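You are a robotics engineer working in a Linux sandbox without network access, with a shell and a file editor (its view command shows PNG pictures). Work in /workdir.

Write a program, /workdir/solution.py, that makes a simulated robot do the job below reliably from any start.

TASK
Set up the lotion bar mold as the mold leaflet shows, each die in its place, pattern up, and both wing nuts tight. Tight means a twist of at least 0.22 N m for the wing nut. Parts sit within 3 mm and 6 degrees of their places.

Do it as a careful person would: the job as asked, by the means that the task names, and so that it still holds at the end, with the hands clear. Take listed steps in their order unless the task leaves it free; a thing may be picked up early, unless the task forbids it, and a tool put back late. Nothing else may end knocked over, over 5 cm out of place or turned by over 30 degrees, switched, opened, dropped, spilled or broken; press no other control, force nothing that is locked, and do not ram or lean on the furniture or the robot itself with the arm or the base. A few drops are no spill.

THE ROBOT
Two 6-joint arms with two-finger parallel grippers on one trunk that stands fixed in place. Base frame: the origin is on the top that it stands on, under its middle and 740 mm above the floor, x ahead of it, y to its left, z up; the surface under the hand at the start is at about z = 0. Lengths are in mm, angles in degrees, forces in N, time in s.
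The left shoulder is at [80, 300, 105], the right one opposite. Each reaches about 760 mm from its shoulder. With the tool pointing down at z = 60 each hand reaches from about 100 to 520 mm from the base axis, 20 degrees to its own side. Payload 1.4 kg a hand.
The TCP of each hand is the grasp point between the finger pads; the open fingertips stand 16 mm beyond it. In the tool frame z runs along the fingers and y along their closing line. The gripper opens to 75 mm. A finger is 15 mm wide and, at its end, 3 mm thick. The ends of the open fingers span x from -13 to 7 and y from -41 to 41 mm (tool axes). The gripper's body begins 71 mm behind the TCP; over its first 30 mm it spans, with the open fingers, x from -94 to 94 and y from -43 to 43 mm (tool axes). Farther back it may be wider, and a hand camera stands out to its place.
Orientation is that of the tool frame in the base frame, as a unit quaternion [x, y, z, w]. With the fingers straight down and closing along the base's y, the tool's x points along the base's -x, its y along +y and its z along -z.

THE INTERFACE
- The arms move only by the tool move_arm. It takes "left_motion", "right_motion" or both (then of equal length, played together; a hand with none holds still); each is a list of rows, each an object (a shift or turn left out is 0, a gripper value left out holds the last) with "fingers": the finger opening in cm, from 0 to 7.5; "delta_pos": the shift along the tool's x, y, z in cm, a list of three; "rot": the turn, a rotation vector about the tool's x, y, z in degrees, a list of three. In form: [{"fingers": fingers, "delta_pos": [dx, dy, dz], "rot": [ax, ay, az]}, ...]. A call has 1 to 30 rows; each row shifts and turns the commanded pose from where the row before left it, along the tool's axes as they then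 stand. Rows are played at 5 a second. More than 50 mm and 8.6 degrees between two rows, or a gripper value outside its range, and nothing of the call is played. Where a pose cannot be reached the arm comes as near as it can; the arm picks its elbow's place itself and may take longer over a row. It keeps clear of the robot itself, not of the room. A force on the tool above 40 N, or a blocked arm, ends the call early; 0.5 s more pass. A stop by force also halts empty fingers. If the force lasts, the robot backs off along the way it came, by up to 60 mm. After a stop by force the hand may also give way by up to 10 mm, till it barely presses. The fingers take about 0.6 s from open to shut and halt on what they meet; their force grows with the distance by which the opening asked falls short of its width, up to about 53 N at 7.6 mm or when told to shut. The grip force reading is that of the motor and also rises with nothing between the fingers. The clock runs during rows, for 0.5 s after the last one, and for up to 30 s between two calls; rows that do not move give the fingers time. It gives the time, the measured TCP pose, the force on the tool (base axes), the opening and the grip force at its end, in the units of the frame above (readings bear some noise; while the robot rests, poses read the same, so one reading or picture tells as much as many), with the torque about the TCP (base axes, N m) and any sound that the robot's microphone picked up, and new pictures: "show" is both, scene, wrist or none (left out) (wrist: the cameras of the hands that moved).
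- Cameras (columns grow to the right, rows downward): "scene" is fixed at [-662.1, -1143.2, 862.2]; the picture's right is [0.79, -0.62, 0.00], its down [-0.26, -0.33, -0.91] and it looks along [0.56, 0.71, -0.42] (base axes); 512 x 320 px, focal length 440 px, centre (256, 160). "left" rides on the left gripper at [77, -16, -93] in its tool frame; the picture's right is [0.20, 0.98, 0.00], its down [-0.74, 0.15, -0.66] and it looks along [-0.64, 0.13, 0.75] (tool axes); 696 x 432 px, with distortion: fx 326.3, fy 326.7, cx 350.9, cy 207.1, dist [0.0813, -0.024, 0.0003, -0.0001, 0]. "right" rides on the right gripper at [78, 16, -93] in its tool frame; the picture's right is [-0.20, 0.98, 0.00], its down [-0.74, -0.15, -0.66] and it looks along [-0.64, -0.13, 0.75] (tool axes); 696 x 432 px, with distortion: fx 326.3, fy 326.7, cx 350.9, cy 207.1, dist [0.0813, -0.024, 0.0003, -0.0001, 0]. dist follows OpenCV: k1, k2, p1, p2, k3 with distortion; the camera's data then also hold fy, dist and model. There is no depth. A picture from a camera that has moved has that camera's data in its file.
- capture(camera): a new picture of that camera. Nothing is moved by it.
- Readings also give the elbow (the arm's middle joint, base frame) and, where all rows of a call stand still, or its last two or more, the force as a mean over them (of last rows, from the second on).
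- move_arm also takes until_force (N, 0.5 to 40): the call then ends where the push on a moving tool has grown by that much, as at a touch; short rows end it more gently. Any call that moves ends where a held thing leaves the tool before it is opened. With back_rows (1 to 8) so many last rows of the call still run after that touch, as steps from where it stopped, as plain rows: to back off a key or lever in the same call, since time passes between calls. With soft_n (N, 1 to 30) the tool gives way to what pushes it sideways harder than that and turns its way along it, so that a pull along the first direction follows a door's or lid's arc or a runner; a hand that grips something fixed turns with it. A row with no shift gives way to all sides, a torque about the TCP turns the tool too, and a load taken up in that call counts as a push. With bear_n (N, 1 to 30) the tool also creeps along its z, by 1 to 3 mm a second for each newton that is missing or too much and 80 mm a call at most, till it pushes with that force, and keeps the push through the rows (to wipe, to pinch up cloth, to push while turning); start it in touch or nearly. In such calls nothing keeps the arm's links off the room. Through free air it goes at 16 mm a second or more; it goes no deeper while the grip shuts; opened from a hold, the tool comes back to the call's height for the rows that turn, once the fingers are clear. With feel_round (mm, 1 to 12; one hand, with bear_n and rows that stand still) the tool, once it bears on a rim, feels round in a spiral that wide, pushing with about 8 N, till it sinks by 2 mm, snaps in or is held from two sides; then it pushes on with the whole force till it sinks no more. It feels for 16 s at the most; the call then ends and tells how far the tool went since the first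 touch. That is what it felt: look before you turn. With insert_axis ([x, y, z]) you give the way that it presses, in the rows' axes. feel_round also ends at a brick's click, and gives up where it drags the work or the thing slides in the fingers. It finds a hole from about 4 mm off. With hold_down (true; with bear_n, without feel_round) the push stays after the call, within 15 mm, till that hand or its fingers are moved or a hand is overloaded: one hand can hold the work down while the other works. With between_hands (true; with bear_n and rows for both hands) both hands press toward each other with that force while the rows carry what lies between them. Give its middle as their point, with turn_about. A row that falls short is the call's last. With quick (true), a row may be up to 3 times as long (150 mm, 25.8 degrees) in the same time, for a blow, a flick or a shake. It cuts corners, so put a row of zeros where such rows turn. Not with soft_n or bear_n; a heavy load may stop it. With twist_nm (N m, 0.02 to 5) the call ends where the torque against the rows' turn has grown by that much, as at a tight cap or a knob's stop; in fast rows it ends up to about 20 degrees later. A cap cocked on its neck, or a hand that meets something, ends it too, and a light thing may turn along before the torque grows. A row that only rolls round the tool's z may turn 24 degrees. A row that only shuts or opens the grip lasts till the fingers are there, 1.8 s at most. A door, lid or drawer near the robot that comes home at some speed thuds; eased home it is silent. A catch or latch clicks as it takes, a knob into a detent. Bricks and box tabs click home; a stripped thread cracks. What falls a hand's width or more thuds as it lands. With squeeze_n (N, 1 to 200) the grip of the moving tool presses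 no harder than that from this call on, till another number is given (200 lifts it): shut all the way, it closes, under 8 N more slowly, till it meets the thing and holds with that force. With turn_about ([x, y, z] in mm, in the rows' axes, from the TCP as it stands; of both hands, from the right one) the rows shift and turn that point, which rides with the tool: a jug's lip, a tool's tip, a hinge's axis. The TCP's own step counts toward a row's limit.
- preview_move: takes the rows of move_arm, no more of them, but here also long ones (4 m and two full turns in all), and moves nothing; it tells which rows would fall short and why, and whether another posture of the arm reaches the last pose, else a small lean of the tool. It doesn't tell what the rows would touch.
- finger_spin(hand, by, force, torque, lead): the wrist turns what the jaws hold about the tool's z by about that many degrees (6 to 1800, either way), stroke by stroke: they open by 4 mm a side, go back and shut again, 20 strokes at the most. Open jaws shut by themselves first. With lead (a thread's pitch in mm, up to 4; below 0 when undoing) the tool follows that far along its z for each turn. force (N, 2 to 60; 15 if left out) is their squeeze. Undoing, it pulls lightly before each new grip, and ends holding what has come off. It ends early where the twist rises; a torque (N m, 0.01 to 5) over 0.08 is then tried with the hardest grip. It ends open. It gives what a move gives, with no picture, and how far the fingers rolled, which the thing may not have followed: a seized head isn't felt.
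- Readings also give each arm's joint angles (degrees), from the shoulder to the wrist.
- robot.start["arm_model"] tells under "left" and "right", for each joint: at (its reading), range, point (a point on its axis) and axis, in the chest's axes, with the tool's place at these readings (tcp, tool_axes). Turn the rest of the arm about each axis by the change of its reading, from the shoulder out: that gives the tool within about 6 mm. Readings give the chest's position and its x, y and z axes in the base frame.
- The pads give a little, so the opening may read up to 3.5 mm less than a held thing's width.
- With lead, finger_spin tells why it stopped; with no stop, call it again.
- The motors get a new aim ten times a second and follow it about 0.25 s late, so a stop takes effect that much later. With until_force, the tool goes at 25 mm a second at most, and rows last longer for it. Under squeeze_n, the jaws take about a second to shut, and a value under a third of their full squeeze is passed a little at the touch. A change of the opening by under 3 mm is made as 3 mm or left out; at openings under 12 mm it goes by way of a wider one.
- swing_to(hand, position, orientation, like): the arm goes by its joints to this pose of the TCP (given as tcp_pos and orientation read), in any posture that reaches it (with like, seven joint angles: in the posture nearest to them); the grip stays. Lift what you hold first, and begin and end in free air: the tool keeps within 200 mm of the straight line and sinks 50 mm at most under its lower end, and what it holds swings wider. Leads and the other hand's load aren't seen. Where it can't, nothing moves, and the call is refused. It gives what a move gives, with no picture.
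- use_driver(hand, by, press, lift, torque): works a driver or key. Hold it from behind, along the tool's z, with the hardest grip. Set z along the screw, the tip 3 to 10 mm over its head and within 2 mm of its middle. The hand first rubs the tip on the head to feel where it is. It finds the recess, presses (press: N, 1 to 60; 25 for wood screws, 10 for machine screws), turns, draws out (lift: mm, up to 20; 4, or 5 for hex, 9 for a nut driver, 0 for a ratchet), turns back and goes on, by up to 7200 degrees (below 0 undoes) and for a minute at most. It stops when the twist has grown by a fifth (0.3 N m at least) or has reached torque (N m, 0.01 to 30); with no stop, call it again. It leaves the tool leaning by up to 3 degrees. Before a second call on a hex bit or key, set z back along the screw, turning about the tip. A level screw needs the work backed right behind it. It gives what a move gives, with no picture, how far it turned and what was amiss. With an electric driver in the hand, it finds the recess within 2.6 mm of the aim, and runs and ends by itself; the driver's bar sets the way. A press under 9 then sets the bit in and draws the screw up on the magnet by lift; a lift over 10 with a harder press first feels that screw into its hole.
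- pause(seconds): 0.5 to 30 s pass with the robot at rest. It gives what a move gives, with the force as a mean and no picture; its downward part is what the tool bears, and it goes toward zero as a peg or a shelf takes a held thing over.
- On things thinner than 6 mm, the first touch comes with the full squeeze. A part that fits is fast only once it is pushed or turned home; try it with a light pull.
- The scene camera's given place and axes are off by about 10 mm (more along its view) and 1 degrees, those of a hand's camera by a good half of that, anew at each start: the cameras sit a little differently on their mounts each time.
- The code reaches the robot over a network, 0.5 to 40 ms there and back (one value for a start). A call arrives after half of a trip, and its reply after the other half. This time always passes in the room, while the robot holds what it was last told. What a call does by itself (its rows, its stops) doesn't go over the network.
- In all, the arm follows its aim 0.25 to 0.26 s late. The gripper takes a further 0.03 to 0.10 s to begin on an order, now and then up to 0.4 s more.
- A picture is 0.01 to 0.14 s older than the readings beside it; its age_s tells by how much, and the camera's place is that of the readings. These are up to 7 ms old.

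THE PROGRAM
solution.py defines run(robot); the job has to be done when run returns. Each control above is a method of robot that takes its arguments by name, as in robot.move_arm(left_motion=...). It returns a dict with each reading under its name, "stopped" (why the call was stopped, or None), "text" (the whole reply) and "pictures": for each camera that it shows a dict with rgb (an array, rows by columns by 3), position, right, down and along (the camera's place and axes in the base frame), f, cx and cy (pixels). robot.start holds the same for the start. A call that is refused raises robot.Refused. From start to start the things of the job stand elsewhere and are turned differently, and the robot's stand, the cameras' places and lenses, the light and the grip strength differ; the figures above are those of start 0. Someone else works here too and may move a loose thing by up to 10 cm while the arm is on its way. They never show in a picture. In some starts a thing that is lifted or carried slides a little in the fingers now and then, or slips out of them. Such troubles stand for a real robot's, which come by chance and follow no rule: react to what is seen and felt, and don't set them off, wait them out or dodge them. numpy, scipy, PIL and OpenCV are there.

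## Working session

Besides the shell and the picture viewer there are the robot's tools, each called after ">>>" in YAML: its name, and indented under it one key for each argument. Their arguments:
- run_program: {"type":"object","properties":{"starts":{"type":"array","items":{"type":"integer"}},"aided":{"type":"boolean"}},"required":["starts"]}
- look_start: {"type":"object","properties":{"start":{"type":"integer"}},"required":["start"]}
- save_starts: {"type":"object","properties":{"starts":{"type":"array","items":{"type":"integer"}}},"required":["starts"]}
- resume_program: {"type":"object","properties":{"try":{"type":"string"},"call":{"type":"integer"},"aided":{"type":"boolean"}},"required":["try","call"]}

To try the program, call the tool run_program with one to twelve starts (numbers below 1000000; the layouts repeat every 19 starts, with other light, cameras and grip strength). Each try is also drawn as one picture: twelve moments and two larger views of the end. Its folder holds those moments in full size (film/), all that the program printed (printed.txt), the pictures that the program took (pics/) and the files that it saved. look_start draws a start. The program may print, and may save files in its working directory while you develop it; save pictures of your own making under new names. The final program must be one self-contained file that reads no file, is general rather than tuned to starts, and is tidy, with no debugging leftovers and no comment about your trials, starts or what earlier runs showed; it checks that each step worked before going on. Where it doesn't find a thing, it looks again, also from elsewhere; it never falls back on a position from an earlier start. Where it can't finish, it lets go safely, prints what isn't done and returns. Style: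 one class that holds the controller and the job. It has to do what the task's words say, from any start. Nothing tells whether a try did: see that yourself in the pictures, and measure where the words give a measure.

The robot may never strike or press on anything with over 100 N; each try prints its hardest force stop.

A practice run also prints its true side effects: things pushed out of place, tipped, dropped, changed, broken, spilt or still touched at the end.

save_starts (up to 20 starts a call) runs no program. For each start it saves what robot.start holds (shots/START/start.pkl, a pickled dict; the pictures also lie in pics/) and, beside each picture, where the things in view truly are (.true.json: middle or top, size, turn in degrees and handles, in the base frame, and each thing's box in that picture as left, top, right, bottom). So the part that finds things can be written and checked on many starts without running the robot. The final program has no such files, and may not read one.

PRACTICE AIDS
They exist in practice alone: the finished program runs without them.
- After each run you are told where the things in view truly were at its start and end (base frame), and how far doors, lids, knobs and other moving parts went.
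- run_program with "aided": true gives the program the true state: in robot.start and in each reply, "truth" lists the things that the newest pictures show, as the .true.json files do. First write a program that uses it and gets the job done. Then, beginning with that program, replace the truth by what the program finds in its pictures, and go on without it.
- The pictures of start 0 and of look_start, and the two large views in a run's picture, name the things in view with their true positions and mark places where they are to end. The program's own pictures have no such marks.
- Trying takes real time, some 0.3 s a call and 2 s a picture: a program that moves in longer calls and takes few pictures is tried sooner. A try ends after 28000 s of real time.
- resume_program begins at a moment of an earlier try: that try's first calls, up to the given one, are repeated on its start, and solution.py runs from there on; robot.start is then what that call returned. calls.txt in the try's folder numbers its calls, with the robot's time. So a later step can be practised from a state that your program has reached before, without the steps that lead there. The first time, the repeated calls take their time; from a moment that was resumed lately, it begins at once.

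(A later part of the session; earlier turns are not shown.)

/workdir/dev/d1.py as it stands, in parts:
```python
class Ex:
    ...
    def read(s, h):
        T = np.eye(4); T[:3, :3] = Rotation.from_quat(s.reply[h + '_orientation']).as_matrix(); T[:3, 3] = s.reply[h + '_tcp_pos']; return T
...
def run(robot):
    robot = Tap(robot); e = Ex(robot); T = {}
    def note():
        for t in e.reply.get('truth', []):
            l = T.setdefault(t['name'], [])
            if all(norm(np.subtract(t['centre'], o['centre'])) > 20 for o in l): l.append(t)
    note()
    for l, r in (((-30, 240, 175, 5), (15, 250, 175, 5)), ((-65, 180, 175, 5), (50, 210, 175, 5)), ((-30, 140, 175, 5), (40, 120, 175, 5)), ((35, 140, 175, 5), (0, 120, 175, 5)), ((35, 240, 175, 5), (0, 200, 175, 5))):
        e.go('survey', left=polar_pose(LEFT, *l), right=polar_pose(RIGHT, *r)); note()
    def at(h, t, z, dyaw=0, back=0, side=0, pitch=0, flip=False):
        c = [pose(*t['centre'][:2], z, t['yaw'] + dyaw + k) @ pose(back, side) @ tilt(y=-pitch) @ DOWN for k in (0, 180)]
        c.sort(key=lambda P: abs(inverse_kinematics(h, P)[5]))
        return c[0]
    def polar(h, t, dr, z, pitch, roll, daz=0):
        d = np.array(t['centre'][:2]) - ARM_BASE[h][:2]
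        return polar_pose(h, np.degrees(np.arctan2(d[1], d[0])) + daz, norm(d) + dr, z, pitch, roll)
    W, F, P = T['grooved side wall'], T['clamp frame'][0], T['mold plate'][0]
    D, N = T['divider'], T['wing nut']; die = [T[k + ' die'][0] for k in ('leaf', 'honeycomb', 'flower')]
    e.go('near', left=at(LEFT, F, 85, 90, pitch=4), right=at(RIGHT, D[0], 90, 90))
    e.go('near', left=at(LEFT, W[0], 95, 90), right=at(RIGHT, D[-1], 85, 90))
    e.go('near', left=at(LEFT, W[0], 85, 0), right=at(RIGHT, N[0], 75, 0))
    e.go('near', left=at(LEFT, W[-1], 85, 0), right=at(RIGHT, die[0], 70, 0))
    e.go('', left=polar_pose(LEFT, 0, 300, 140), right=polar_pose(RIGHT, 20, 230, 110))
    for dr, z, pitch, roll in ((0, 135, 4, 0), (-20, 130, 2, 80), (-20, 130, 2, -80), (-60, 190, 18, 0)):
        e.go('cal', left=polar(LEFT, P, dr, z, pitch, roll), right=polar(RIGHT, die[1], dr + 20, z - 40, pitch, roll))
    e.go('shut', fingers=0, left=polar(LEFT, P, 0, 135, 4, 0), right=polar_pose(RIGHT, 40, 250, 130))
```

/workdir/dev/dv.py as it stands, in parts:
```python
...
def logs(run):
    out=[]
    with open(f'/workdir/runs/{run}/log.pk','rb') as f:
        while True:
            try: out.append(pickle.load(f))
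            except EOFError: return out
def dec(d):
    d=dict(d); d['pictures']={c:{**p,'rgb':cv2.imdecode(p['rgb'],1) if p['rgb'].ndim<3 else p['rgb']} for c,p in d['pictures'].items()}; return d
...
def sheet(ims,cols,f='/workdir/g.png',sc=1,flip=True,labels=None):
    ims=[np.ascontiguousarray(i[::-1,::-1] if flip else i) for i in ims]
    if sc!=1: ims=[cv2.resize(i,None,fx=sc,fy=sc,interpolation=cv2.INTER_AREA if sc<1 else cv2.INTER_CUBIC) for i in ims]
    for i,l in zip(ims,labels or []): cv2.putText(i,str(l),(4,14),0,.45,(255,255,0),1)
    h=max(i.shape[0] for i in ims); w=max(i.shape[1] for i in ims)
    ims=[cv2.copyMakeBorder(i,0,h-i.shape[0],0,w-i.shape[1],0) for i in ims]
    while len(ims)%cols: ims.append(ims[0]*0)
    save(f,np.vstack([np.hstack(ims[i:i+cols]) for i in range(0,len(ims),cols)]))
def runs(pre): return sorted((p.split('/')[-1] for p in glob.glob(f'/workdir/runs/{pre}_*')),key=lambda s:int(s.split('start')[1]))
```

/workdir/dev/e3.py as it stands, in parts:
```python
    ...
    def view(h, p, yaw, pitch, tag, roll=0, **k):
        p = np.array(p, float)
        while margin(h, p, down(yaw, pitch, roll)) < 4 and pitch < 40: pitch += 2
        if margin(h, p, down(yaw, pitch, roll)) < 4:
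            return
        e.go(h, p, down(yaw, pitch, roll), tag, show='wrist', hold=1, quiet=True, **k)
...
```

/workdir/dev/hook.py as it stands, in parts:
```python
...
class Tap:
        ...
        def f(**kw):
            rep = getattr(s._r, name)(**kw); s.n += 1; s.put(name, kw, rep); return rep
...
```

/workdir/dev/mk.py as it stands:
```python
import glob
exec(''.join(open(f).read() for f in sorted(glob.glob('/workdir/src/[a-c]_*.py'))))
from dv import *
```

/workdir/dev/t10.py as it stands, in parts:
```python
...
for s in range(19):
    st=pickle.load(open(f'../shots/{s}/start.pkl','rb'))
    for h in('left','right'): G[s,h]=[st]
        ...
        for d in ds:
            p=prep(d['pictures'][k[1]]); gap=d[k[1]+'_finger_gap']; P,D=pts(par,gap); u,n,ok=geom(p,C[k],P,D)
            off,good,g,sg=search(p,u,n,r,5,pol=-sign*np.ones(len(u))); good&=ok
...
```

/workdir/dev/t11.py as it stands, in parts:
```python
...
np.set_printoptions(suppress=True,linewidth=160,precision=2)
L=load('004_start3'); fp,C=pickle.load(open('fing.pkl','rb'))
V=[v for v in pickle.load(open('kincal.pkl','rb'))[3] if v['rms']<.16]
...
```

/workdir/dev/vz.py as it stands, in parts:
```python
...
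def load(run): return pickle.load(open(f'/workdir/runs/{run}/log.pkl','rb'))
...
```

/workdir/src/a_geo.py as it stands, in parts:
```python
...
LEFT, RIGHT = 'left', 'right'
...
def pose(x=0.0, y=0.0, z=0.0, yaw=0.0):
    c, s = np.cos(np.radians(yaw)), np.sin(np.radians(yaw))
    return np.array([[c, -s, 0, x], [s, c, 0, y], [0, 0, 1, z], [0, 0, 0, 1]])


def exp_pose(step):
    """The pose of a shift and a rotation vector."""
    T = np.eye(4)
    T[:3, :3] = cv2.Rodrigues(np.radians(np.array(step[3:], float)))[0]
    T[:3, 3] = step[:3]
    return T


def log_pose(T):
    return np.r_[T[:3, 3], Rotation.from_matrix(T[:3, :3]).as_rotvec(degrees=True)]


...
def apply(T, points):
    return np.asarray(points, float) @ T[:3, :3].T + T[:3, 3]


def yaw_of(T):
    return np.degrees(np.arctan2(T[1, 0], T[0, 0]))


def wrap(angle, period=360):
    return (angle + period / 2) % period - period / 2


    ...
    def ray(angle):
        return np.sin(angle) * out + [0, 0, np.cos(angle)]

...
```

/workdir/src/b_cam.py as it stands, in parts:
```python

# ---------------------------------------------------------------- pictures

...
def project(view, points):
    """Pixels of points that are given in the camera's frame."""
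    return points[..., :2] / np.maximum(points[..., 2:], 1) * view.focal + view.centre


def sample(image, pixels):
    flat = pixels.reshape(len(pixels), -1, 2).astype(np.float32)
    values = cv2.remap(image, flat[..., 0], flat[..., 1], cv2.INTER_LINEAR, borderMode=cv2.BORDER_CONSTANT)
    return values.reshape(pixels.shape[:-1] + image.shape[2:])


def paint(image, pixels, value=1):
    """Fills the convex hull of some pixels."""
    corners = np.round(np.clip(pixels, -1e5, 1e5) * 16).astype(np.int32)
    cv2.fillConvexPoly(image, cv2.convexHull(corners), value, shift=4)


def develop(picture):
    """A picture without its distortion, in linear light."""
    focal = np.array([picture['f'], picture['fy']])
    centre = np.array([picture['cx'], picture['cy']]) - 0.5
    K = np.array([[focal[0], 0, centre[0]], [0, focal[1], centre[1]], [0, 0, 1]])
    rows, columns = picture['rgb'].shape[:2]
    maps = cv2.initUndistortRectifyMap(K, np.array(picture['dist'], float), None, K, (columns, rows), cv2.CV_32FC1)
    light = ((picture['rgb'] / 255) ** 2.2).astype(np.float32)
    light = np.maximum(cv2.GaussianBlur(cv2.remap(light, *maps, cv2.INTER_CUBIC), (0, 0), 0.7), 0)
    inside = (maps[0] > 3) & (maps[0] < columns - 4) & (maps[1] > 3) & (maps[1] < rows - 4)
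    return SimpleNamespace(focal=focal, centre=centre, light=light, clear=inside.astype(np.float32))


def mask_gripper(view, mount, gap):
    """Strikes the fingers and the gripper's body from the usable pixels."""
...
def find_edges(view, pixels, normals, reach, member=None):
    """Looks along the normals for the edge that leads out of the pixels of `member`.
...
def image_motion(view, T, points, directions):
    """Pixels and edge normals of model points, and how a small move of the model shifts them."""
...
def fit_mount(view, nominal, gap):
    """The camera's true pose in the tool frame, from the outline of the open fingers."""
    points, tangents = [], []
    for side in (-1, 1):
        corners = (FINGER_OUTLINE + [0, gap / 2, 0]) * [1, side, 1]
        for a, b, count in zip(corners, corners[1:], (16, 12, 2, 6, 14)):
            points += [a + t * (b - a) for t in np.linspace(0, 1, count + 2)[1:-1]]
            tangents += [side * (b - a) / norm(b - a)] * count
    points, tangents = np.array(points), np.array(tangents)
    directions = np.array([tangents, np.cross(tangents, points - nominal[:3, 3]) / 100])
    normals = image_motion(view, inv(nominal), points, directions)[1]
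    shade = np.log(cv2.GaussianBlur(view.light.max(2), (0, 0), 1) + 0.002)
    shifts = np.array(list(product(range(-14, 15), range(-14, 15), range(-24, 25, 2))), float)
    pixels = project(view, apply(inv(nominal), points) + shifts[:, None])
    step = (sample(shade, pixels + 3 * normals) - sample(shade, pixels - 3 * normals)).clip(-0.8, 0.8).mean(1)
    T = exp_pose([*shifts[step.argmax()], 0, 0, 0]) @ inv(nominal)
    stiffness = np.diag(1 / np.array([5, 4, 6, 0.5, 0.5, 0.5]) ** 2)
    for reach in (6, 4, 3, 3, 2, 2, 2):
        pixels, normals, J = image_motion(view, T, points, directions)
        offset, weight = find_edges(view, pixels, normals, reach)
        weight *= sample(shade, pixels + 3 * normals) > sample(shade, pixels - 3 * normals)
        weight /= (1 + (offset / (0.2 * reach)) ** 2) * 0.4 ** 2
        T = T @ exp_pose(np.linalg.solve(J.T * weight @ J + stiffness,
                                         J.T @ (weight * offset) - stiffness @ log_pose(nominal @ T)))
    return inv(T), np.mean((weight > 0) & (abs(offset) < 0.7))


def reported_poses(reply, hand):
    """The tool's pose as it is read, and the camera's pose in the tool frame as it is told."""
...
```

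```bash
cd /workdir; sed -i 's/np.cross(tangents, points - nominal\[:3, 3\])/np.cross(tangents, nominal[:3, 3] - points)/' src/b_cam.py; cd dev; python3 - <<'E'
from mk import *
import time
_,C=pickle.load(open('fing.pkl','rb'))
t=time.time(); E=[];Q=[]
for s in range(19):
    st=pickle.load(open(f'../shots/{s}/start.pkl','rb'))
    for h in(LEFT,RIGHT):
        v=develop(st['pictures'][h]); M,q=fit_mount(v,reported_poses(st,h)[1],75); E.append(log_pose(C[s,h]@M)); Q.append(q)
print(time.time()-t); E=np.array(E); print(E.mean(0),E.std(0),abs(E).max(0)); print(np.array(Q))
# colour stats
hist=[];ims=[]
for r in runs('008')+runs('007'):
    L=logs(r); st=dec(L[0]); row=[]
    for h in(LEFT,RIGHT):
        v=develop(st['pictures'][h]); M,q=fit_mount(v,reported_poses(st,h)[1],75); F=[]; tb=[]
        for d in L[1:]:
            if h not in d['pictures'] : continue
            d=dec(d); v=develop(d['pictures'][h]); mask_gripper(v,M,d[h+'_finger_gap']); W=reported_poses(d,h)[0]@M
            uv=np.stack(np.meshgrid(np.arange(696),np.arange(432)),-1); ray=np.concatenate([(uv-v.centre)/v.focal,np.ones((432,696,1))],-1)@W[:3,:3].T
            P=W[:3,3]-ray*(W[2,3]/np.minimum(ray[...,2:],-1e-3)); ok=(v.clear>0)&(P[...,0]<460)&(P[...,0]>80)&(P[...,1]>-380)&(P[...,1]<680)
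            l=np.log(cv2.GaussianBlur(v.light,(0,0),1)+1e-3)[ok][::3]; f=np.c_[l[:,0]-l[:,1],l[:,2]-l[:,1],l[:,1]]; F.append(f)
            g=f[(f[:,0]<-.35)&(f[:,1]<.05)&(f[:,1]>-.7)]; tb.append(np.median(g,0))
        F=np.vstack(F); t0=np.median(tb,0); print(r[4:],h,'%.2f'%q,t0,np.std(tb,0))
        hist.append((h,F-t0))
pickle.dump(hist,open('hist.pkl','wb'))
import matplotlib; matplotlib.use('agg'); import matplotlib.pyplot as plt
E
```

```text
4.853538751602173
[-0.03 -0.02 -0.   -0.01  0.01 -0.  ] [0.22 0.05 0.14 0.03 0.09 0.03] [0.54 0.13 0.37 0.07 0.23 0.08]
[0.93 0.91 0.88 0.94 0.95 0.93 0.94 0.93 0.9  0.92 0.95 0.94 0.92 0.91 0.94 0.95 0.83 0.95 0.84 0.93 0.92 0.93 0.95 0.91 0.92 0.89 0.84 0.97 0.89 0.9  0.88 0.94 0.87
 0.92 0.95 0.92 0.95 0.93]
start20 left 0.82 [-0.52 -0.19 -2.11] [0.03 0.02 0.16]
start20 right 0.89 [-0.46 -0.23 -1.68] [0.02 0.01 0.18]
start22 left 0.92 [-0.63 -0.12 -2.12] [0.02 0.01 0.23]
start22 right 0.95 [-0.53 -0.18 -2.01] [0.03 0.02 0.15]
start23 left 0.89 [-0.39 -0.19 -1.85] [0.01 0.02 0.29]
start23 right 0.94 [-0.61 -0.02 -1.3 ] [0.02 0.01 0.16]
start24 left 0.95 [-0.44 -0.08 -2.06] [0.02 0.01 0.16]
start24 right 0.93 [-0.48 -0.04 -1.99] [0.02 0.01 0.21]
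start25 left 0.91 [-0.61 -0.02 -1.67] [0.01 0.01 0.2 ]
start25 right 0.91 [-0.53 -0.03 -1.57] [0.02 0.01 0.21]
start27 left 0.94 [-0.42 -0.25 -1.99] [0.01 0.01 0.25]
start27 right 0.94 [-0.4  -0.28 -1.91] [0.01 0.01 0.24]
start28 left 0.87 [-0.51 -0.08 -1.67] [0.02 0.02 0.24]
start28 right 0.96 [-0.42 -0.11 -1.34] [0.01 0.01 0.19]
start29 left 0.90 [-0.53 -0.15 -2.  ] [0.03 0.02 0.16]
start29 right 0.95 [-0.46 -0.18 -1.93] [0.02 0.02 0.13]
start31 left 0.95 [-0.66 -0.12 -1.62] [0.01 0.01 0.28]
start31 right 0.90 [-0.56 -0.13 -1.36] [0.01 0.01 0.19]
start32 left 0.87 [-0.47 -0.16 -1.57] [0.02 0.02 0.27]
start32 right 0.92 [-0.52 -0.14 -1.44] [0.02 0.01 0.15]
start35 left 0.87 [-0.49 -0.15 -1.77] [0.02 0.02 0.26]
start35 right 0.92 [nan nan nan] [nan nan nan]
start36 left 0.95 [-0.5  -0.09 -1.81] [0.02 0.01 0.26]
start36 right 0.87 [-0.5  -0.07 -1.66] [0.02 0.01 0.25]
start19 left 0.93 [-0.56 -0.08 -1.61] [0.01 0.01 0.24]
start19 right 0.86 [-0.61 -0.05 -1.37] [0.01 0.01 0.26]
start21 left 0.93 [-0.45 -0.26 -2.01] [0.02 0.02 0.29]
start21 right 0.94 [-0.55 -0.23 -2.15] [0.02 0.01 0.13]
start26 left 0.94 [-0.6  -0.08 -1.95] [0.02 0.01 0.36]
start26 right 0.91 [-0.6  -0.06 -2.16] [0.02 0.02 0.16]
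numpy/_core/fromnumeric.py:3860: RuntimeWarning: Mean of empty slice.
  return _methods._mean(a, axis=axis, dtype=dtype,
numpy/_core/_methods.py:136: RuntimeWarning: invalid value encountered in divide
  ret = um.true_divide(
Traceback (most recent call last):
  File "<stdin>", line 26, in <module>
ModuleNotFoundError: No module named 'matplotlib'
```

```bash
cd /workdir/dev; python3 - <<'E'
from dv import *
H=pickle.load(open('hist.pkl','rb')); ims=[]
for h in('left','right'):
    F=np.vstack([f for k,f in H if k==h and np.isfinite(f).all()])
    def plot(x,y,xr,yr,sc):
        n=[int((xr[1]-xr[0])*sc[0]),int((yr[1]-yr[0])*sc[1])]
        h2=np.histogram2d(y,x,bins=n[::-1],range=[yr,xr])[0]; im=cv2.applyColorMap((np.log1p(h2)/np.log1p(h2.max())*255).astype(np.uint8),cv2.COLORMAP_TURBO)[...,::-1].copy()
        for t in np.arange(np.ceil(xr[0]*2)/2,xr[1],.5): p=int((t-xr[0])*sc[0]); im[:,p]=im[:,p]//2+60; cv2.putText(im,'%.1f'%t,(p+2,12),0,.4,(255,255,255))
        for t in np.arange(np.ceil(yr[0]*2)/2,yr[1],.5): p=int((t-yr[0])*sc[1]); im[p]=im[p]//2+60; cv2.putText(im,'%.1f'%t,(2,p+12),0,.4,(255,255,255))
        return im
    ims+=[plot(F[:,0],F[:,1],(-1.6,2.3),(-3.2,1.6),(170,110)),plot(F[:,0]-F[:,1],F[:,2],(-2.2,2.2),(-3.5,2.8),(150,84))]
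sheet(ims,2,flip=False)
E
```

```text
(no output)
```

View /workdir/g.png

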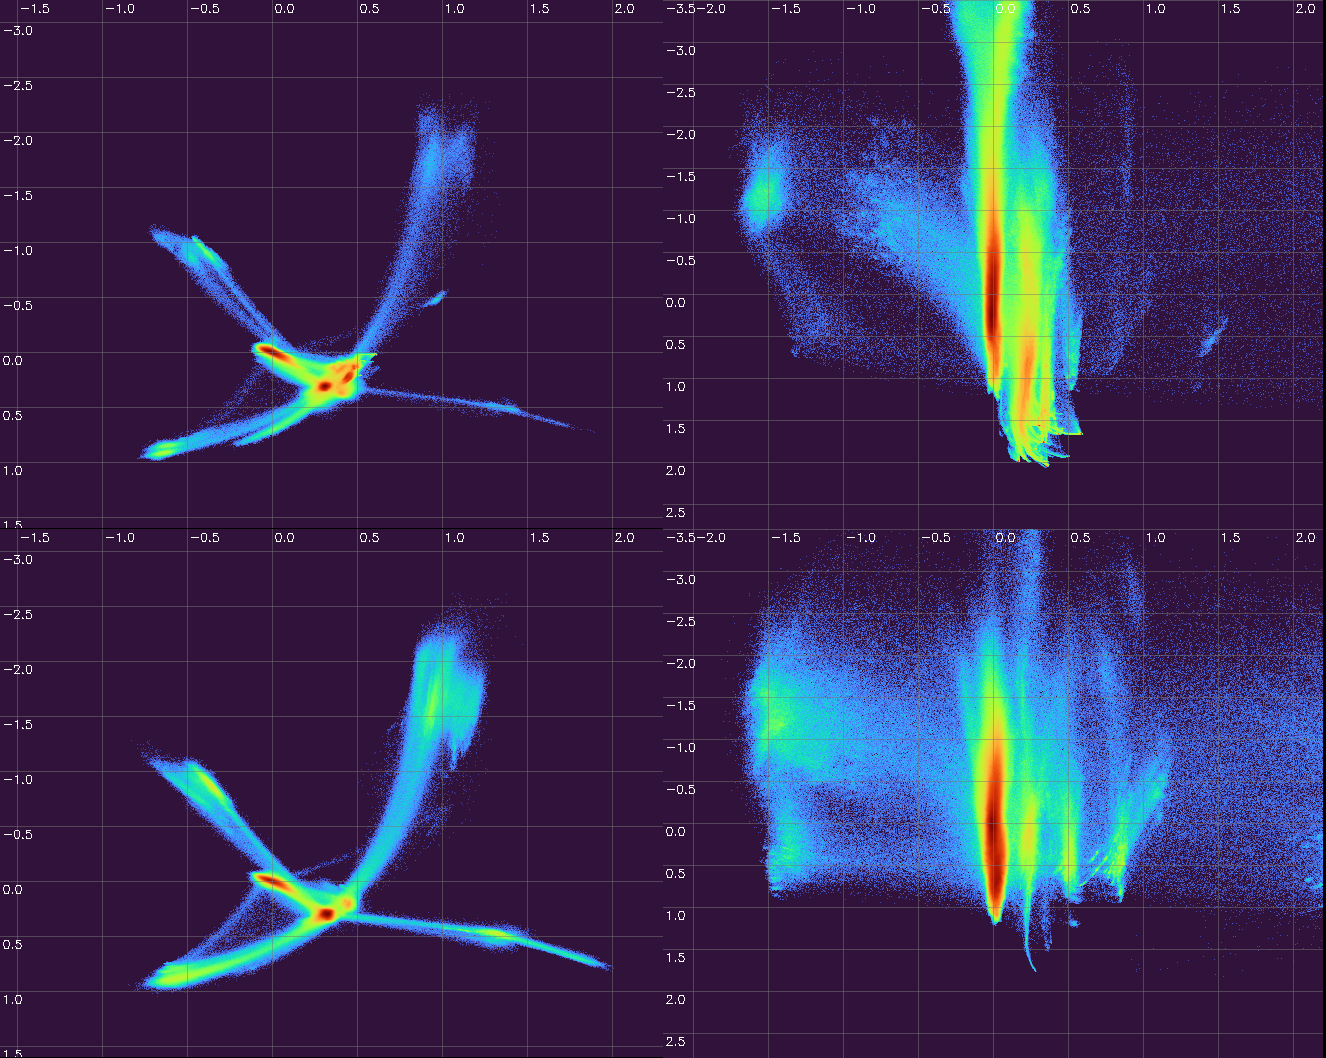

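```bash
cd /workdir; cat > src/c_fit.py <<'E'

# ---------------------------------------------------------------- the parts

def prism(polygon, low, high, axes=(0, 1, 2)):
    """A convex polygon (counter-clockwise) drawn out from low to high."""
    polygon = np.array(polygon, float)
    count = len(polygon)
    bottom, top = (np.c_[polygon, np.full(count, z)] for z in (low, high))
    sides = np.c_[(np.roll(polygon, -1, 0) - polygon)[:, ::-1] * [1, -1], np.zeros(count)]
    normals = np.vstack([sides, [0, 0, -1], [0, 0, 1]])
    offsets = np.r_[(sides * bottom).sum(1), -low, high]
    edges = np.concatenate([np.stack(ends, 1) for ends in
                            ((bottom, np.roll(bottom, 1, 0)), (top, np.roll(top, 1, 0)), (bottom, top))])
    return SimpleNamespace(corners=np.vstack([bottom, top])[:, axes], normals=normals[:, axes],
                           offsets=offsets, edges=edges[..., axes])


def box(length, width, low, high, x=0.0, y=0.0):
    return prism(np.array([[-1, -1], [1, -1], [1, 1], [-1, 1]]) * [length / 2, width / 2] + [x, y], low, high)


def cylinder(radius, low, high, x=0.0):
    turn = np.arange(16) * np.pi / 8
    return prism(np.c_[np.cos(turn), np.sin(turn)] * radius * 1.013 + [x, 0], low, high)


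def part(name, colour, solids, holes=(), period=180, spacing=2.0):
    """A model: solids less holes, with points along all their edges. It repeats every `period` degrees."""
    points, tangents = [], []
    for a, b in np.concatenate([solid.edges for solid in [*solids, *holes]]):
        count = max(1, int(norm(b - a) / spacing))
        points += [a + (k + 0.5) / count * (b - a) for k in range(count)]
        tangents += [(b - a) / norm(b - a)] * count
    corners = np.vstack([solid.corners for solid in solids])
    return SimpleNamespace(name=name, colour=colour, solids=solids, holes=holes, period=period,
                           points=np.array(points), tangents=np.array(tangents), corners=corners,
                           radius=norm(corners[:, :2], axis=1).max(), height=corners[:, 2].max())


# The plate's origin is the middle of its top face; its label lies toward -y. All other origins are underneath.
PLATE_TOP, TRAY_TOP, STUD_X, STUD_HEIGHT = 12.0, 5.0, 110.0, 73.0
SLOT_X = (-85.5, -28.5, 28.5, 85.5)
PLATE = part('plate', 'steel', [box(259.1, 99.4, -0.1, 0)], [box(170, 14, -0.1, 0, y=-40)], 360, 3)
STUDS = part('studs', 'steel', [cylinder(4, 0, STUD_HEIGHT, x) for x in (-STUD_X, STUD_X)])
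DIES = {colour: part(colour + ' die', colour, [box(48, 34, 0, 14)]) for colour in ('yellow', 'pink', 'green')}
WALL = part('wall', 'ivory', [box(186, 11, 0, 46)], [box(7, 5, 0, 46, x, 3) for x in SLOT_X], 360, 2.4)
DIVIDER = part('divider', 'blue', [box(43, 6, 0, 40)])
FRAME = part('frame', 'black', [box(250, 58, 0, 8)],
             [box(50, 36, 0, 8, x) for x in (-57, 0, 57)] + [cylinder(4.8, 0, 8, x) for x in (-STUD_X, STUD_X)], 180, 3)
WING = np.array([[7, 1], [20.5, 10], [20.5, 21], [14, 21], [7, 12]])
NUT = part('wing nut', 'yellow', [cylinder(9, 0, 12)] + [prism(wing, -2.2, 2.2, (0, 2, 1)) for wing in (WING, WING[::-1] * [-1, 1])],
           [cylinder(4, 0, 12)])


def covers(model, eye, points):
    """Which of the sight lines from the eye through the points meet the model."""
    def span(solid):
        slope = (points - eye) @ solid.normals.T + 1e-12
        reach = (solid.offsets - solid.normals @ eye) / slope
        return np.where(slope < 0, reach, -np.inf).max(1), np.where(slope > 0, reach, np.inf).min(1)

    gaps = [span(hole) for hole in model.holes]
    hit = np.zeros(len(points), bool)
    for start, end in map(span, model.solids):
        hit |= (end > start) & ~np.any([(a < start + 1e-6) & (b > end - 1e-6) for a, b in gaps], axis=0)
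    return hit


def outline(model, eye):
    """The model's silhouette: points, with their directions along it and out of it."""
    aside = np.cross(model.tangents, model.points - eye)
    aside /= norm(aside, axis=1, keepdims=True) + 1e-9
    inward = covers(model, eye, model.points - 0.15 * aside).astype(int) - covers(model, eye, model.points + 0.15 * aside)
    keep = inward != 0
    return model.points[keep], np.array([model.tangents[keep], (aside * inward[:, None])[keep]])


# ---------------------------------------------------------------- finding the parts

def ramp(values, zero, one):
    return np.clip((values - zero) / (one - zero), 0, 1)


def log_colours(view):
    """Logarithms of red over green, of blue over green and of green."""
    logs = np.log(cv2.GaussianBlur(view.light, (0, 0), 0.8) + 0.001)
    return np.dstack([logs[..., 0] - logs[..., 1], logs[..., 2] - logs[..., 1], logs[..., 1]])


def table_colour(views):
    """The commonest dull green, by which the camera's colour cast is taken out."""
    colours = np.vstack([log_colours(view)[view.clear > 0] for view in views])
    counts, reds, blues = np.histogram2d(*colours[:, :2].T, 50, [[-0.85, -0.25], [-0.45, 0.15]])
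    blurred = cv2.GaussianBlur(counts, (0, 0), 2)
    blurred *= (blues[None, 1:] - reds[1:, None] > 0) * (blues[None, 1:] + reds[1:, None] < -0.3)
    red, blue = np.unravel_index(blurred.argmax(), counts.shape)
    return np.median(colours[norm(colours[:, :2] - [reds[red], blues[blue]], axis=1) < 0.1], axis=0)


def membership(view, colour):
    """For each pixel, from 0 to 1, whether it has this colour."""
    red, blue, shade = np.moveaxis(view.colours, 2, 0)
    if colour in ('steel', 'ivory'):
        warm = ramp(red - blue, 0.05, 0.16) if colour == 'steel' else ramp(red - blue, 0.12, 0.27)
        member = warm * ramp(red, 0.2, 0.34) * ramp(red - blue, 0.9, 0.65) * ramp(shade, -1.9, -1.4)
    elif colour == 'black':
        member = ramp(shade, -1.4, -2.2)
    elif colour == 'blue':
        member = ramp(blue - red, 0.35, 0.95)
    elif colour == 'green':
        member = ramp(blue, -0.2, -0.6) * ramp(red, 0.4, 0.2)
    elif colour == 'pink':
        member = ramp(red, 0.7, 1.05) * ramp(blue, -0.1, 0.1)
    else:
        member = ramp(red - blue, 0.8, 1.7) * ramp(blue, -0.1, -0.4) * ramp(red, 0.2, 0.4)
    return member.astype(np.float32)


def without(view, things, margin=4):
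    """The view with some things, given as (model, pose), struck from its usable pixels."""
    covered = np.zeros(view.clear.shape, np.uint8)
    for model, T in things:
        for solid in model.solids:
            corners = apply(inv(view.camera) @ T, solid.corners)
            if corners[:, 2].max() > 1:
                paint(covered, project(view, corners))
    covered = cv2.dilate(covered, np.ones((2 * margin + 1, 2 * margin + 1)))
    return SimpleNamespace(**{**vars(view), 'clear': view.clear * (1 - covered)})


def fit(view, model, guess, spread, reaches, coloured=True):
    """Moves a model from a guessed pose, trusted within `spread`, onto its edges in the view."""
    member = membership(view, model.colour) if coloured else None
    stiffness = np.diag(1 / np.array(spread, float) ** 2)
    T = guess
    for reach in reaches:
        seen = inv(view.camera) @ T
        points, directions = outline(model, inv(seen)[:3, 3])
        pixels, normals, J = image_motion(view, seen, points, directions)
        usable = (sample(view.clear, pixels) > 0.99) & (apply(seen, points)[:, 2] > 10) if len(points) else []
        if np.sum(usable) < 6:
            return SimpleNamespace(pose=guess, quality=0.0, seen=0.0, information=np.zeros((6, 6)))
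        J = J[usable]
        offset, strength = find_edges(view, pixels[usable], normals[usable], reach, member)
        pull = stiffness @ log_pose(inv(guess) @ T)
        step = np.zeros(6)
        for scale in (0.5, 0.25, 0.15):
            weight = strength / (1 + ((offset - J @ step) / (0.1 + scale * reach)) ** 2)
            information = J.T * weight @ J
            step = np.linalg.solve(information + stiffness, J.T @ (weight * offset) - pull)
        T = T @ exp_pose(step)
    miss = offset - J @ step
    return SimpleNamespace(pose=T, quality=np.mean((strength > 0) & (abs(miss) < 1)), seen=np.mean(usable),
                           information=information, dbg=(pixels[usable] + normals[usable] * offset[:, None], strength, miss))


def from_above(view, image, low, high, z, grain):
    """An image of the view laid out on the plane at height z; rows go with y and columns with x."""
    x, y = (np.arange(a, b, grain) for a, b in zip(low, high))
    plane = np.dstack([*np.meshgrid(x, y), np.full((len(y), len(x)), z)])
    return sample(image, project(view, apply(inv(view.camera), plane)))


def stencil(model, T, eye, z, grain, half):
    """The model's silhouette as it falls on the plane at height z, about the model's own place."""
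    image = np.zeros((2 * half + 1, 2 * half + 1), np.float32)
    for solids, value in ((model.solids, 1), (model.holes if model.height < 10 else (), 0)):
        for solid in solids:
            rays = apply(T, solid.corners if value else solid.corners * [1, 1, 0.5]) - eye
            spots = eye[:2] + rays[:, :2] * (z - eye[2]) / rays[:, 2:]
            paint(image, (spots - T[:2, 3]) / grain + half, value)
    return image


def detect(view, model, z, low, high, most=1):
    """Rough poses (score, pose) of a model that stands at height z between the corners low and high."""
    grain = 1.0 if model.radius < 40 else 2.5
    half = int((model.radius + 0.8 * model.height + 10) / grain)
    plane, eye = z + model.height / 2, view.camera[:3, 3]
    low, high = np.array(low) - half * grain, np.array(high) + half * grain
    evidence = from_above(view, (2 * membership(view, model.colour) - 1) * view.clear, low, high, plane, grain)
    found = []
    for _ in range(most):
        size = int(model.radius / grain) | 1
        density = cv2.blur(np.maximum(evidence, 0), (size, size))[half:-half, half:-half]
        if density.max() < 0.06:
            break
        spot = np.array(np.unravel_index(density.argmax(), density.shape))
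        step = np.clip(500 / model.radius, 4, 15)
        yaws, window = np.arange(0, 360 if model is PLATE else 180, step), int(model.radius / grain)
        for _ in range(2):
            a = np.maximum(spot - window, 0)
            area = evidence[a[0]:spot[0] + window + 2 * half + 1, a[1]:spot[1] + window + 2 * half + 1]
            place, results = low + (spot[::-1] + half) * grain, []
            for yaw in yaws:
                inside = stencil(model, pose(*place, z, yaw), eye, plane, grain, half)
                ring = cv2.dilate(inside, np.ones((7, 7))) - inside
                pattern = inside / inside.sum() - ring / ring.sum()
                _, score, _, at = cv2.minMaxLoc(cv2.matchTemplate(area, pattern, cv2.TM_CCORR))
                results.append((score / 2, yaw, a + at[::-1], inside))
            score, yaw, spot, inside = max(results, key=lambda result: result[0])
            yaws, window = yaw + np.linspace(-step, step, 7), 8
        found.append((score, pose(*(low + (spot[::-1] + half) * grain), z, yaw)))
        taken = evidence[spot[0]:spot[0] + 2 * half + 1, spot[1]:spot[1] + 2 * half + 1]
        taken[(cv2.dilate(inside, np.ones((7, 7))) > 0) & (taken > 0)] = 0
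    return found

E
cat >> dev/mk.py <<'E'
def truth_of(L):
    T={}
    for d in L:
        for t in d.get('truth',[]):
            l=T.setdefault(t['name'],[])
            if all(norm(np.subtract(t['centre'],o['centre']))>20 for o in l): l.append(t)
    return T
def views_of(run,h,tags=None):
    L=logs(run); st=dec(L[0]); v=develop(st['pictures'][h]); M,q=fit_mount(v,reported_poses(st,h)[1],75); V=[]
    for d in L:
        if h in d['pictures'] and (tags is None or d['tag'] in tags):
            d=dec(d); v=develop(d['pictures'][h]); mask_gripper(v,M,d[h+'_finger_gap']); v.read=reported_poses(d,h)[0]; v.mount=M; v.camera=v.read@M; v.tag=d['tag']; v.n=d['n']; v.hand=h; v.gap=d[h+'_finger_gap']; V.append(v)
    c=table_colour(V[:5])
    for v in V: v.colours=log_colours(v)-c.astype(np.float32)
    return V,truth_of(L),c
def show(v,fits=(),sc=1,models=()):
    im=cv2.resize((255*np.clip(v.light,0,1)**.42).astype(np.uint8),None,fx=sc,fy=sc,interpolation=cv2.INTER_CUBIC)
    def dot(a,c):
        x,y=np.round((a+.5)*sc-.5).astype(int)
        if x>=0 and y>=0: im[y:y+2,x:x+2]=c
    for m,T in models:
        S=inv(v.camera)@T
        for a in project(v,apply(S,outline(m,inv(S)[:3,3])[0])): dot(a,(255,0,255))
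    for f in fits:
        if hasattr(f,'dbg'):
            for a,s,e in zip(*f.dbg): dot(a,(0,0,255) if s<=0 else (0,255,0) if abs(e)<.5 else (255,255,0) if abs(e)<1 else (255,0,0))
    return im
E
cd dev; cat > p1.py <<'E'
from mk import *
import time
ims=[];lab=[]
for r in runs('008'):
    V,T,c=views_of(r,LEFT,('survey','cal','shut')); t=T['mold plate'][0]; out=[]; t0=time.time()
    for v in V:
        for sc,P in detect(v,PLATE,PLATE_TOP,(200,-20),(450,320)):
            f=fit(v,PLATE,P,[30,30,20,4,4,8],[24,16,10,6,4,3,2]); e=log_pose(inv(pose(*t['centre'][:2],12,t['yaw']))@f.pose)
            out.append('%.2f/%.2f/%.2f%s'%(sc,f.quality,f.seen,'!' if norm(e[:2])>45 or abs(e[5])>10 else ''))
            if v is V[0] : ims.append(show(v,[f])); lab.append(r)
    print(r[9:],c,'%.1fs'%(time.time()-t0),*out)
sheet(ims,3,sc=.75,labels=lab)
E
python3 p1.py
```

```text
20 [-0.53 -0.2  -2.18] 1.5s 0.62/0.97/0.76 0.58/0.72/0.64 0.73/0.50/0.89 0.48/0.54/0.71 0.58/0.99/0.75 0.52/0.30/0.84! 0.47/1.00/0.64 0.64/0.84/0.78 0.60/0.99/0.76
22 [-0.63 -0.12 -2.16] 1.5s 0.76/0.92/0.89 0.81/0.71/0.93 0.76/0.72/0.88 0.60/0.78/0.64 0.55/0.99/0.73 0.57/0.41/0.77! 0.56/1.00/0.76 0.54/0.94/0.73 0.56/0.99/0.75
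23 [-0.39 -0.19 -1.83] 1.6s 0.71/0.99/0.85 0.74/1.00/0.79 0.73/0.93/0.95 0.41/0.98/0.57 0.19/0.07/0.57! 0.53/0.05/0.57! 0.56/0.99/0.71 0.53/0.23/0.82! 0.53/0.02/0.87! 0.53/0.98/0.54
24 [-0.44 -0.08 -2.16] 1.7s 0.63/0.78/0.94 0.56/0.48/0.95! 0.50/0.48/0.86! 0.49/0.04/0.73! 0.22/0.36/0.87! 0.64/0.97/0.87 0.55/0.30/0.79! 0.57/0.99/0.79 0.61/0.78/0.91 0.66/0.98/0.86
25 [-0.61 -0.02 -1.66] 1.6s 0.64/0.99/0.82 0.65/0.21/0.96! 0.60/0.49/0.96! 0.55/0.96/0.58 0.23/0.00/0.00! 0.55/1.00/0.75 0.53/0.25/0.85! 0.59/0.98/0.77 0.60/0.97/0.79 0.55/0.99/0.70
27 [-0.42 -0.25 -2.09] 1.6s 0.60/0.98/0.65 0.64/0.84/0.97 0.72/0.97/0.97 0.61/0.98/0.76 0.19/0.05/0.61! 0.59/0.44/0.81! 0.56/1.00/0.64 0.33/0.00/0.00! 0.61/0.42/0.84! 0.59/0.99/0.66
28 [-0.51 -0.08 -1.58] 1.5s 0.81/0.83/0.91 0.74/0.63/0.87 0.70/0.53/0.80 0.60/0.26/0.33! 0.57/0.99/0.72 0.58/1.00/0.65 0.63/0.99/0.79 0.59/0.88/0.75 0.58/0.99/0.75
29 [-0.54 -0.16 -2.05] 1.4s 0.55/0.49/0.90! 0.55/0.58/0.80! 0.55/0.55/0.86! 0.33/0.59/0.57! 0.55/1.00/0.75 0.47/0.00/0.00! 0.49/0.97/0.77 0.55/0.89/0.82 0.52/0.99/0.65
31 [-0.66 -0.12 -1.58] 1.5s 0.70/1.00/0.86 0.77/0.99/0.84 0.71/0.97/0.77 0.57/0.98/0.61 0.53/0.02/0.71! 0.56/1.00/0.74 0.61/0.44/0.85! 0.58/0.18/0.68! 0.49/0.46/0.61!
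32 [-0.48 -0.16 -1.56] 1.5s 0.61/1.00/0.73 0.56/0.96/0.68 0.61/0.58/1.00! 0.58/0.20/0.76! 0.57/0.30/0.87! 0.62/0.41/0.91! 0.62/0.98/0.79 0.60/0.30/1.00! 0.51/1.00/0.56
35 [-0.5  -0.15 -1.82] 1.6s 0.60/1.00/0.70 0.76/0.99/0.88 0.77/0.94/0.93 0.26/0.21/0.59! 0.25/0.60/0.63! 0.51/0.31/0.82! 0.62/0.98/0.75 0.63/0.30/0.91! 0.54/1.00/0.61 0.47/0.21/0.69!
36 [-0.5  -0.09 -1.8 ] 1.6s 0.65/0.98/0.94 0.57/1.00/0.64 0.64/0.99/0.94 0.54/0.50/0.77! 0.24/0.00/0.58! 0.57/0.20/0.82! 0.52/0.15/0.71! 0.48/0.02/0.63! 0.62/0.45/0.84! 0.59/0.20/0.81!
```

View /workdir/g.png

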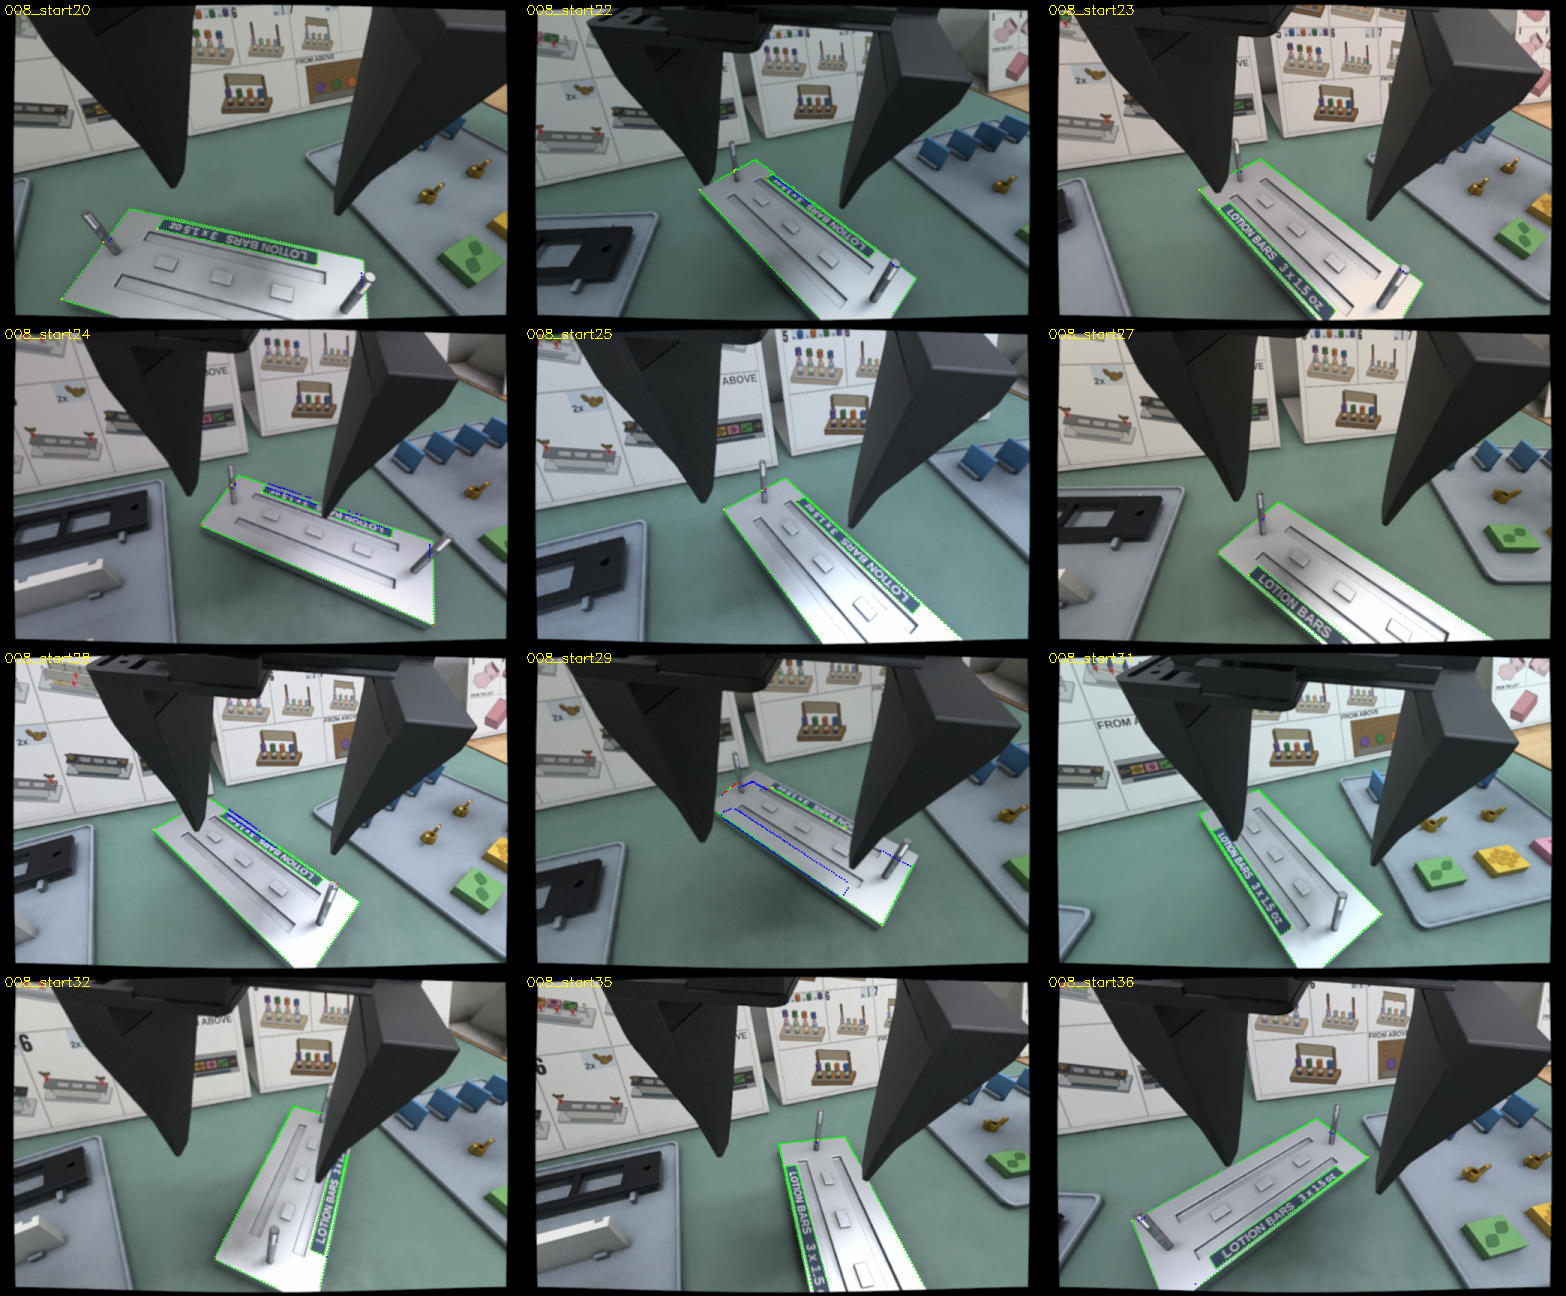

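```bash
cd /workdir; python3 - <<'E'
s=open('src/c_fit.py').read()
s=s.replace("STUDS = part(","PLATE_OUTLINE = part('plate', 'steel', PLATE.solids, spacing=3)\nSTUDS = part(")
s=s.replace("np.arange(0, 360 if model is PLATE else 180, step)","np.arange(0, 180, step)")
s+='''
def settle_fit(view, model, guess, spread):
    """Fits a model from a rough guess; of a plate or wall it also tells which way round it is."""
    near = np.clip(14 * view.focal[0] / norm(guess[:3, 3] - view.camera[:3, 3]), 8, 24)
    rough = fit(view, PLATE_OUTLINE if model is PLATE else model, guess, spread, [near, near * 0.7, near * 0.4, 4])
    ways = [pose()] if model.period == 180 else [pose(), pose(yaw=180)]
    fits = [fit(view, model, guess @ way, spread, [4, 3, 2], start=rough.pose @ way) for way in ways]
    return max(fits, key=lambda result: slot_contrast(view, result.pose) if model is WALL else result.quality)


def slot_contrast(view, T):
    """How much darker a wall's top is at its slots than beside them."""
    spots = np.array([[[x + dx, 3, WALL.height] for dx in (0, -6.5 * np.sign(x))] for x in SLOT_X])
    pixels = project(view, apply(inv(view.camera) @ T, spots))
    shade = sample(view.colours[..., 2], pixels)
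    return ((shade[:, 1] - shade[:, 0]).clip(-0.5, 0.5) * (sample(view.clear, pixels).min(1) > 0.99)).sum()

'''
s=s.replace("def fit(view, model, guess, spread, reaches, coloured=True):","def fit(view, model, guess, spread, reaches, coloured=True, start=None):").replace("    T = guess\n","    T = guess if start is None else start\n")
s=s.replace("""    member = membership(view, model.colour) if coloured else None
""","""    member = membership(view, model.colour) if coloured else None
""")
s=s.replace("""    red, blue, shade = np.moveaxis(view.colours, 2, 0)
    if colour in""","""    if colour in view.members:
        return view.members[colour]
    red, blue, shade = np.moveaxis(view.colours, 2, 0)
    if colour in""").replace("    return member.astype(np.float32)\n","    return view.members.setdefault(colour, member.astype(np.float32))\n")
open('src/c_fit.py','w').write(s)
s=open('src/b_cam.py').read()
s=s.replace("clear=inside.astype(np.float32))","clear=inside.astype(np.float32), members={})")
open('src/b_cam.py','w').write(s)
E
cd dev; cat > p2.py <<'E'
from mk import *
import time
ims=[];lab=[];OUT={}
KIND={'mold plate':(PLATE,12,0),'grooved side wall':(WALL,5,0),'clamp frame':(FRAME,15,0),'divider':(DIVIDER,5,90),'wing nut':(NUT,5,0),'honeycomb die':(DIES['yellow'],5,0),'flower die':(DIES['pink'],5,0),'leaf die':(DIES['green'],5,0)}
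if __name__=='__main__':
  for r in runs('008')+runs('007'):
    for h in(LEFT,RIGHT):
        V,T,c=views_of(r,h); O=[]; line=[]
        for name,(m,z,dy) in KIND.items():
            if h==RIGHT and m in(WALL,FRAME): continue
            if h==LEFT and m not in(WALL,FRAME,PLATE,DIES['green']): continue
            good=0;tot=0
            for v in V:
                lo,hi=((150,-400),(480,50)) if m.radius<40 else ((200,-20),(450,320)) if m is PLATE else ((150,350),(480,650))
                for sc,P in detect(v,m,z,lo,hi,{WALL.name:2,DIVIDER.name:4,NUT.name:3,DIES['yellow'].name:2}.get(m.name,1)):
                    if sc<.4: continue
                    f=settle_fit(v,m,P,[30,30,20,4,4,8] if m.radius>40 else [15,15,12,3,3,10])
                    k=min(range(len(T[name])),key=lambda k:norm(np.array(T[name][k]['centre'][:2])-f.pose[:2,3])); t=T[name][k]
                    P0=pose(*t['centre'][:2],z,t['yaw']+dy)
                    if abs(wrap(yaw_of(f.pose)-yaw_of(P0)))>90 and m.period==180: P0=P0@pose(yaw=180)
                    e=log_pose(inv(P0)@f.pose); ok=norm(e[:2])<45 and abs(wrap(e[5],360 if m is PLATE else 180))<12
                    O.append(dict(name=name,k=k,sc=sc,q=f.quality,seen=f.seen,ok=ok,e=e,rel=inv(v.camera)@f.pose,H=f.information,read=v.read,mount=v.mount,P0=P0,n=v.n,tag=v.tag,dist=norm(f.pose[:3,3]-v.camera[:3,3])))
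        OUT[r,h]=O
  pickle.dump(OUT,open('fits.pkl','wb'))
  for name in KIND:
    A=[o for O in OUT.values() for o in O if o['name']==name]
    for ok in(True,False):
        B=np.array([[o['sc'],o['q'],o['seen']] for o in A if o['ok']==ok])
        if len(B): print(name,ok,len(B),'score',np.percentile(B[:,0],[5,50,95]),'q',np.percentile(B[:,1],[5,25,50,75,95,100]))
  print('wall flips',np.round([wrap(o['e'][5]+90)-90 for O in OUT.values() for o in O if o['name']=='grooved side wall' and o['ok'] and o['q']>.6],-2))
E
time python3 p2.py
```

```text
mold plate True 112 score [0.43 0.58 0.77] q [0.49 0.59 0.9  0.99 1.   1.  ]
mold plate False 48 score [0.45 0.54 0.69] q [0.2  0.43 0.51 0.56 0.6  0.66]
grooved side wall True 89 score [0.45 0.61 0.87] q [0.51 0.59 0.72 0.84 0.96 0.98]
grooved side wall False 6 score [0.43 0.46 0.59] q [0.41 0.48 0.57 0.63 0.7  0.72]
clamp frame True 34 score [0.41 0.48 0.58] q [0.39 0.46 0.54 0.6  0.71 0.75]
clamp frame False 1 score [0.42 0.42 0.42] q [0.47 0.47 0.47 0.47 0.47 0.47]
divider True 572 score [0.51 0.72 0.82] q [0.7  0.84 0.9  0.93 0.97 1.  ]
divider False 14 score [0.41 0.5  0.84] q [0.5  0.66 0.84 0.93 0.97 0.98]
wing nut True 170 score [0.6  0.7  0.77] q [0.56 0.65 0.74 0.79 0.85 0.91]
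wing nut False 235 score [0.41 0.46 0.51] q [0.14 0.21 0.26 0.32 0.39 0.62]
honeycomb die True 113 score [0.57 0.9  0.93] q [0.76 0.89 0.94 0.96 0.99 1.  ]
flower die True 79 score [0.46 0.87 0.93] q [0.75 0.87 0.94 0.97 1.   1.  ]
leaf die True 181 score [0.55 0.83 0.93] q [0.63 0.76 0.86 0.93 0.97 1.  ]
leaf die False 5 score [0.48 0.59 0.63] q [0.51 0.52 0.65 0.73 0.89 0.93]
wall flips [   0. -200.    0. -200.    0.    0.   -0.    0.    0.    0.    0. -200.   -0.    0.   -0.   -0.   -0.   -0.   -0. -200.   -0.   -0. -200.   -0.   -0.   -0.    0.    0.
    0.    0.    0.    0.   -0.   -0.   -0.   -0.   -0.   -0. -200.    0.    0.   -0.   -0.   -0.   -0.   -0.    0.    0.    0.    0.   -0.   -0.   -0.   -0.   -0.    0.
    0.    0. -200. -200.    0.    0.    0. -200.]
real	2m4.919s
user	2m5.353s
sys	0m2.239s
```

```bash
cd /workdir/dev; cat > p3.py <<'E'
from p2 import *
OUT=pickle.load(open('fits.pkl','rb'))
def look(sel,cols=3,sc=1,crop=None):
    ims=[];lab=[]
    for (r,h),o in sel:
        V,T,c=views_of(r,h); v=[v for v in V if v.n==o['n']][0]; m=KIND[o['name']][0]
        f=fit(v,m,v.camera@o['rel'],[9,9,9,3,3,3],[2]); im=show(v,[f],sc)
        if crop:
            u=(project(v,apply(o['rel'],[0,0,m.height/2]))*sc).astype(int); im=cv2.copyMakeBorder(im,crop[1],crop[1],crop[0],crop[0],0)[u[1]:u[1]+2*crop[1],u[0]:u[0]+2*crop[0]]
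        ims.append(im); lab.append('%s %s q%.2f %s'%(r,o['tag'],o['q'],o['e'].round()))
    sheet(ims,cols,labels=lab)
A=lambda f:[(k,o) for k,O in OUT.items() for o in O if f(k,o)]
E
python3 - <<'E'
from p3 import *
b=A(lambda k,o:o['name']=='mold plate' and not o['ok'] and k[1]==LEFT); print(len(b))
look(b[::6][:3]+A(lambda k,o:o['name']=='clamp frame' and o['tag']=='near')[::6][:3]+A(lambda k,o:'wall' in o['name'] and o['tag']=='near' and o['ok'])[::7][:3])
E
```

```text
38
```

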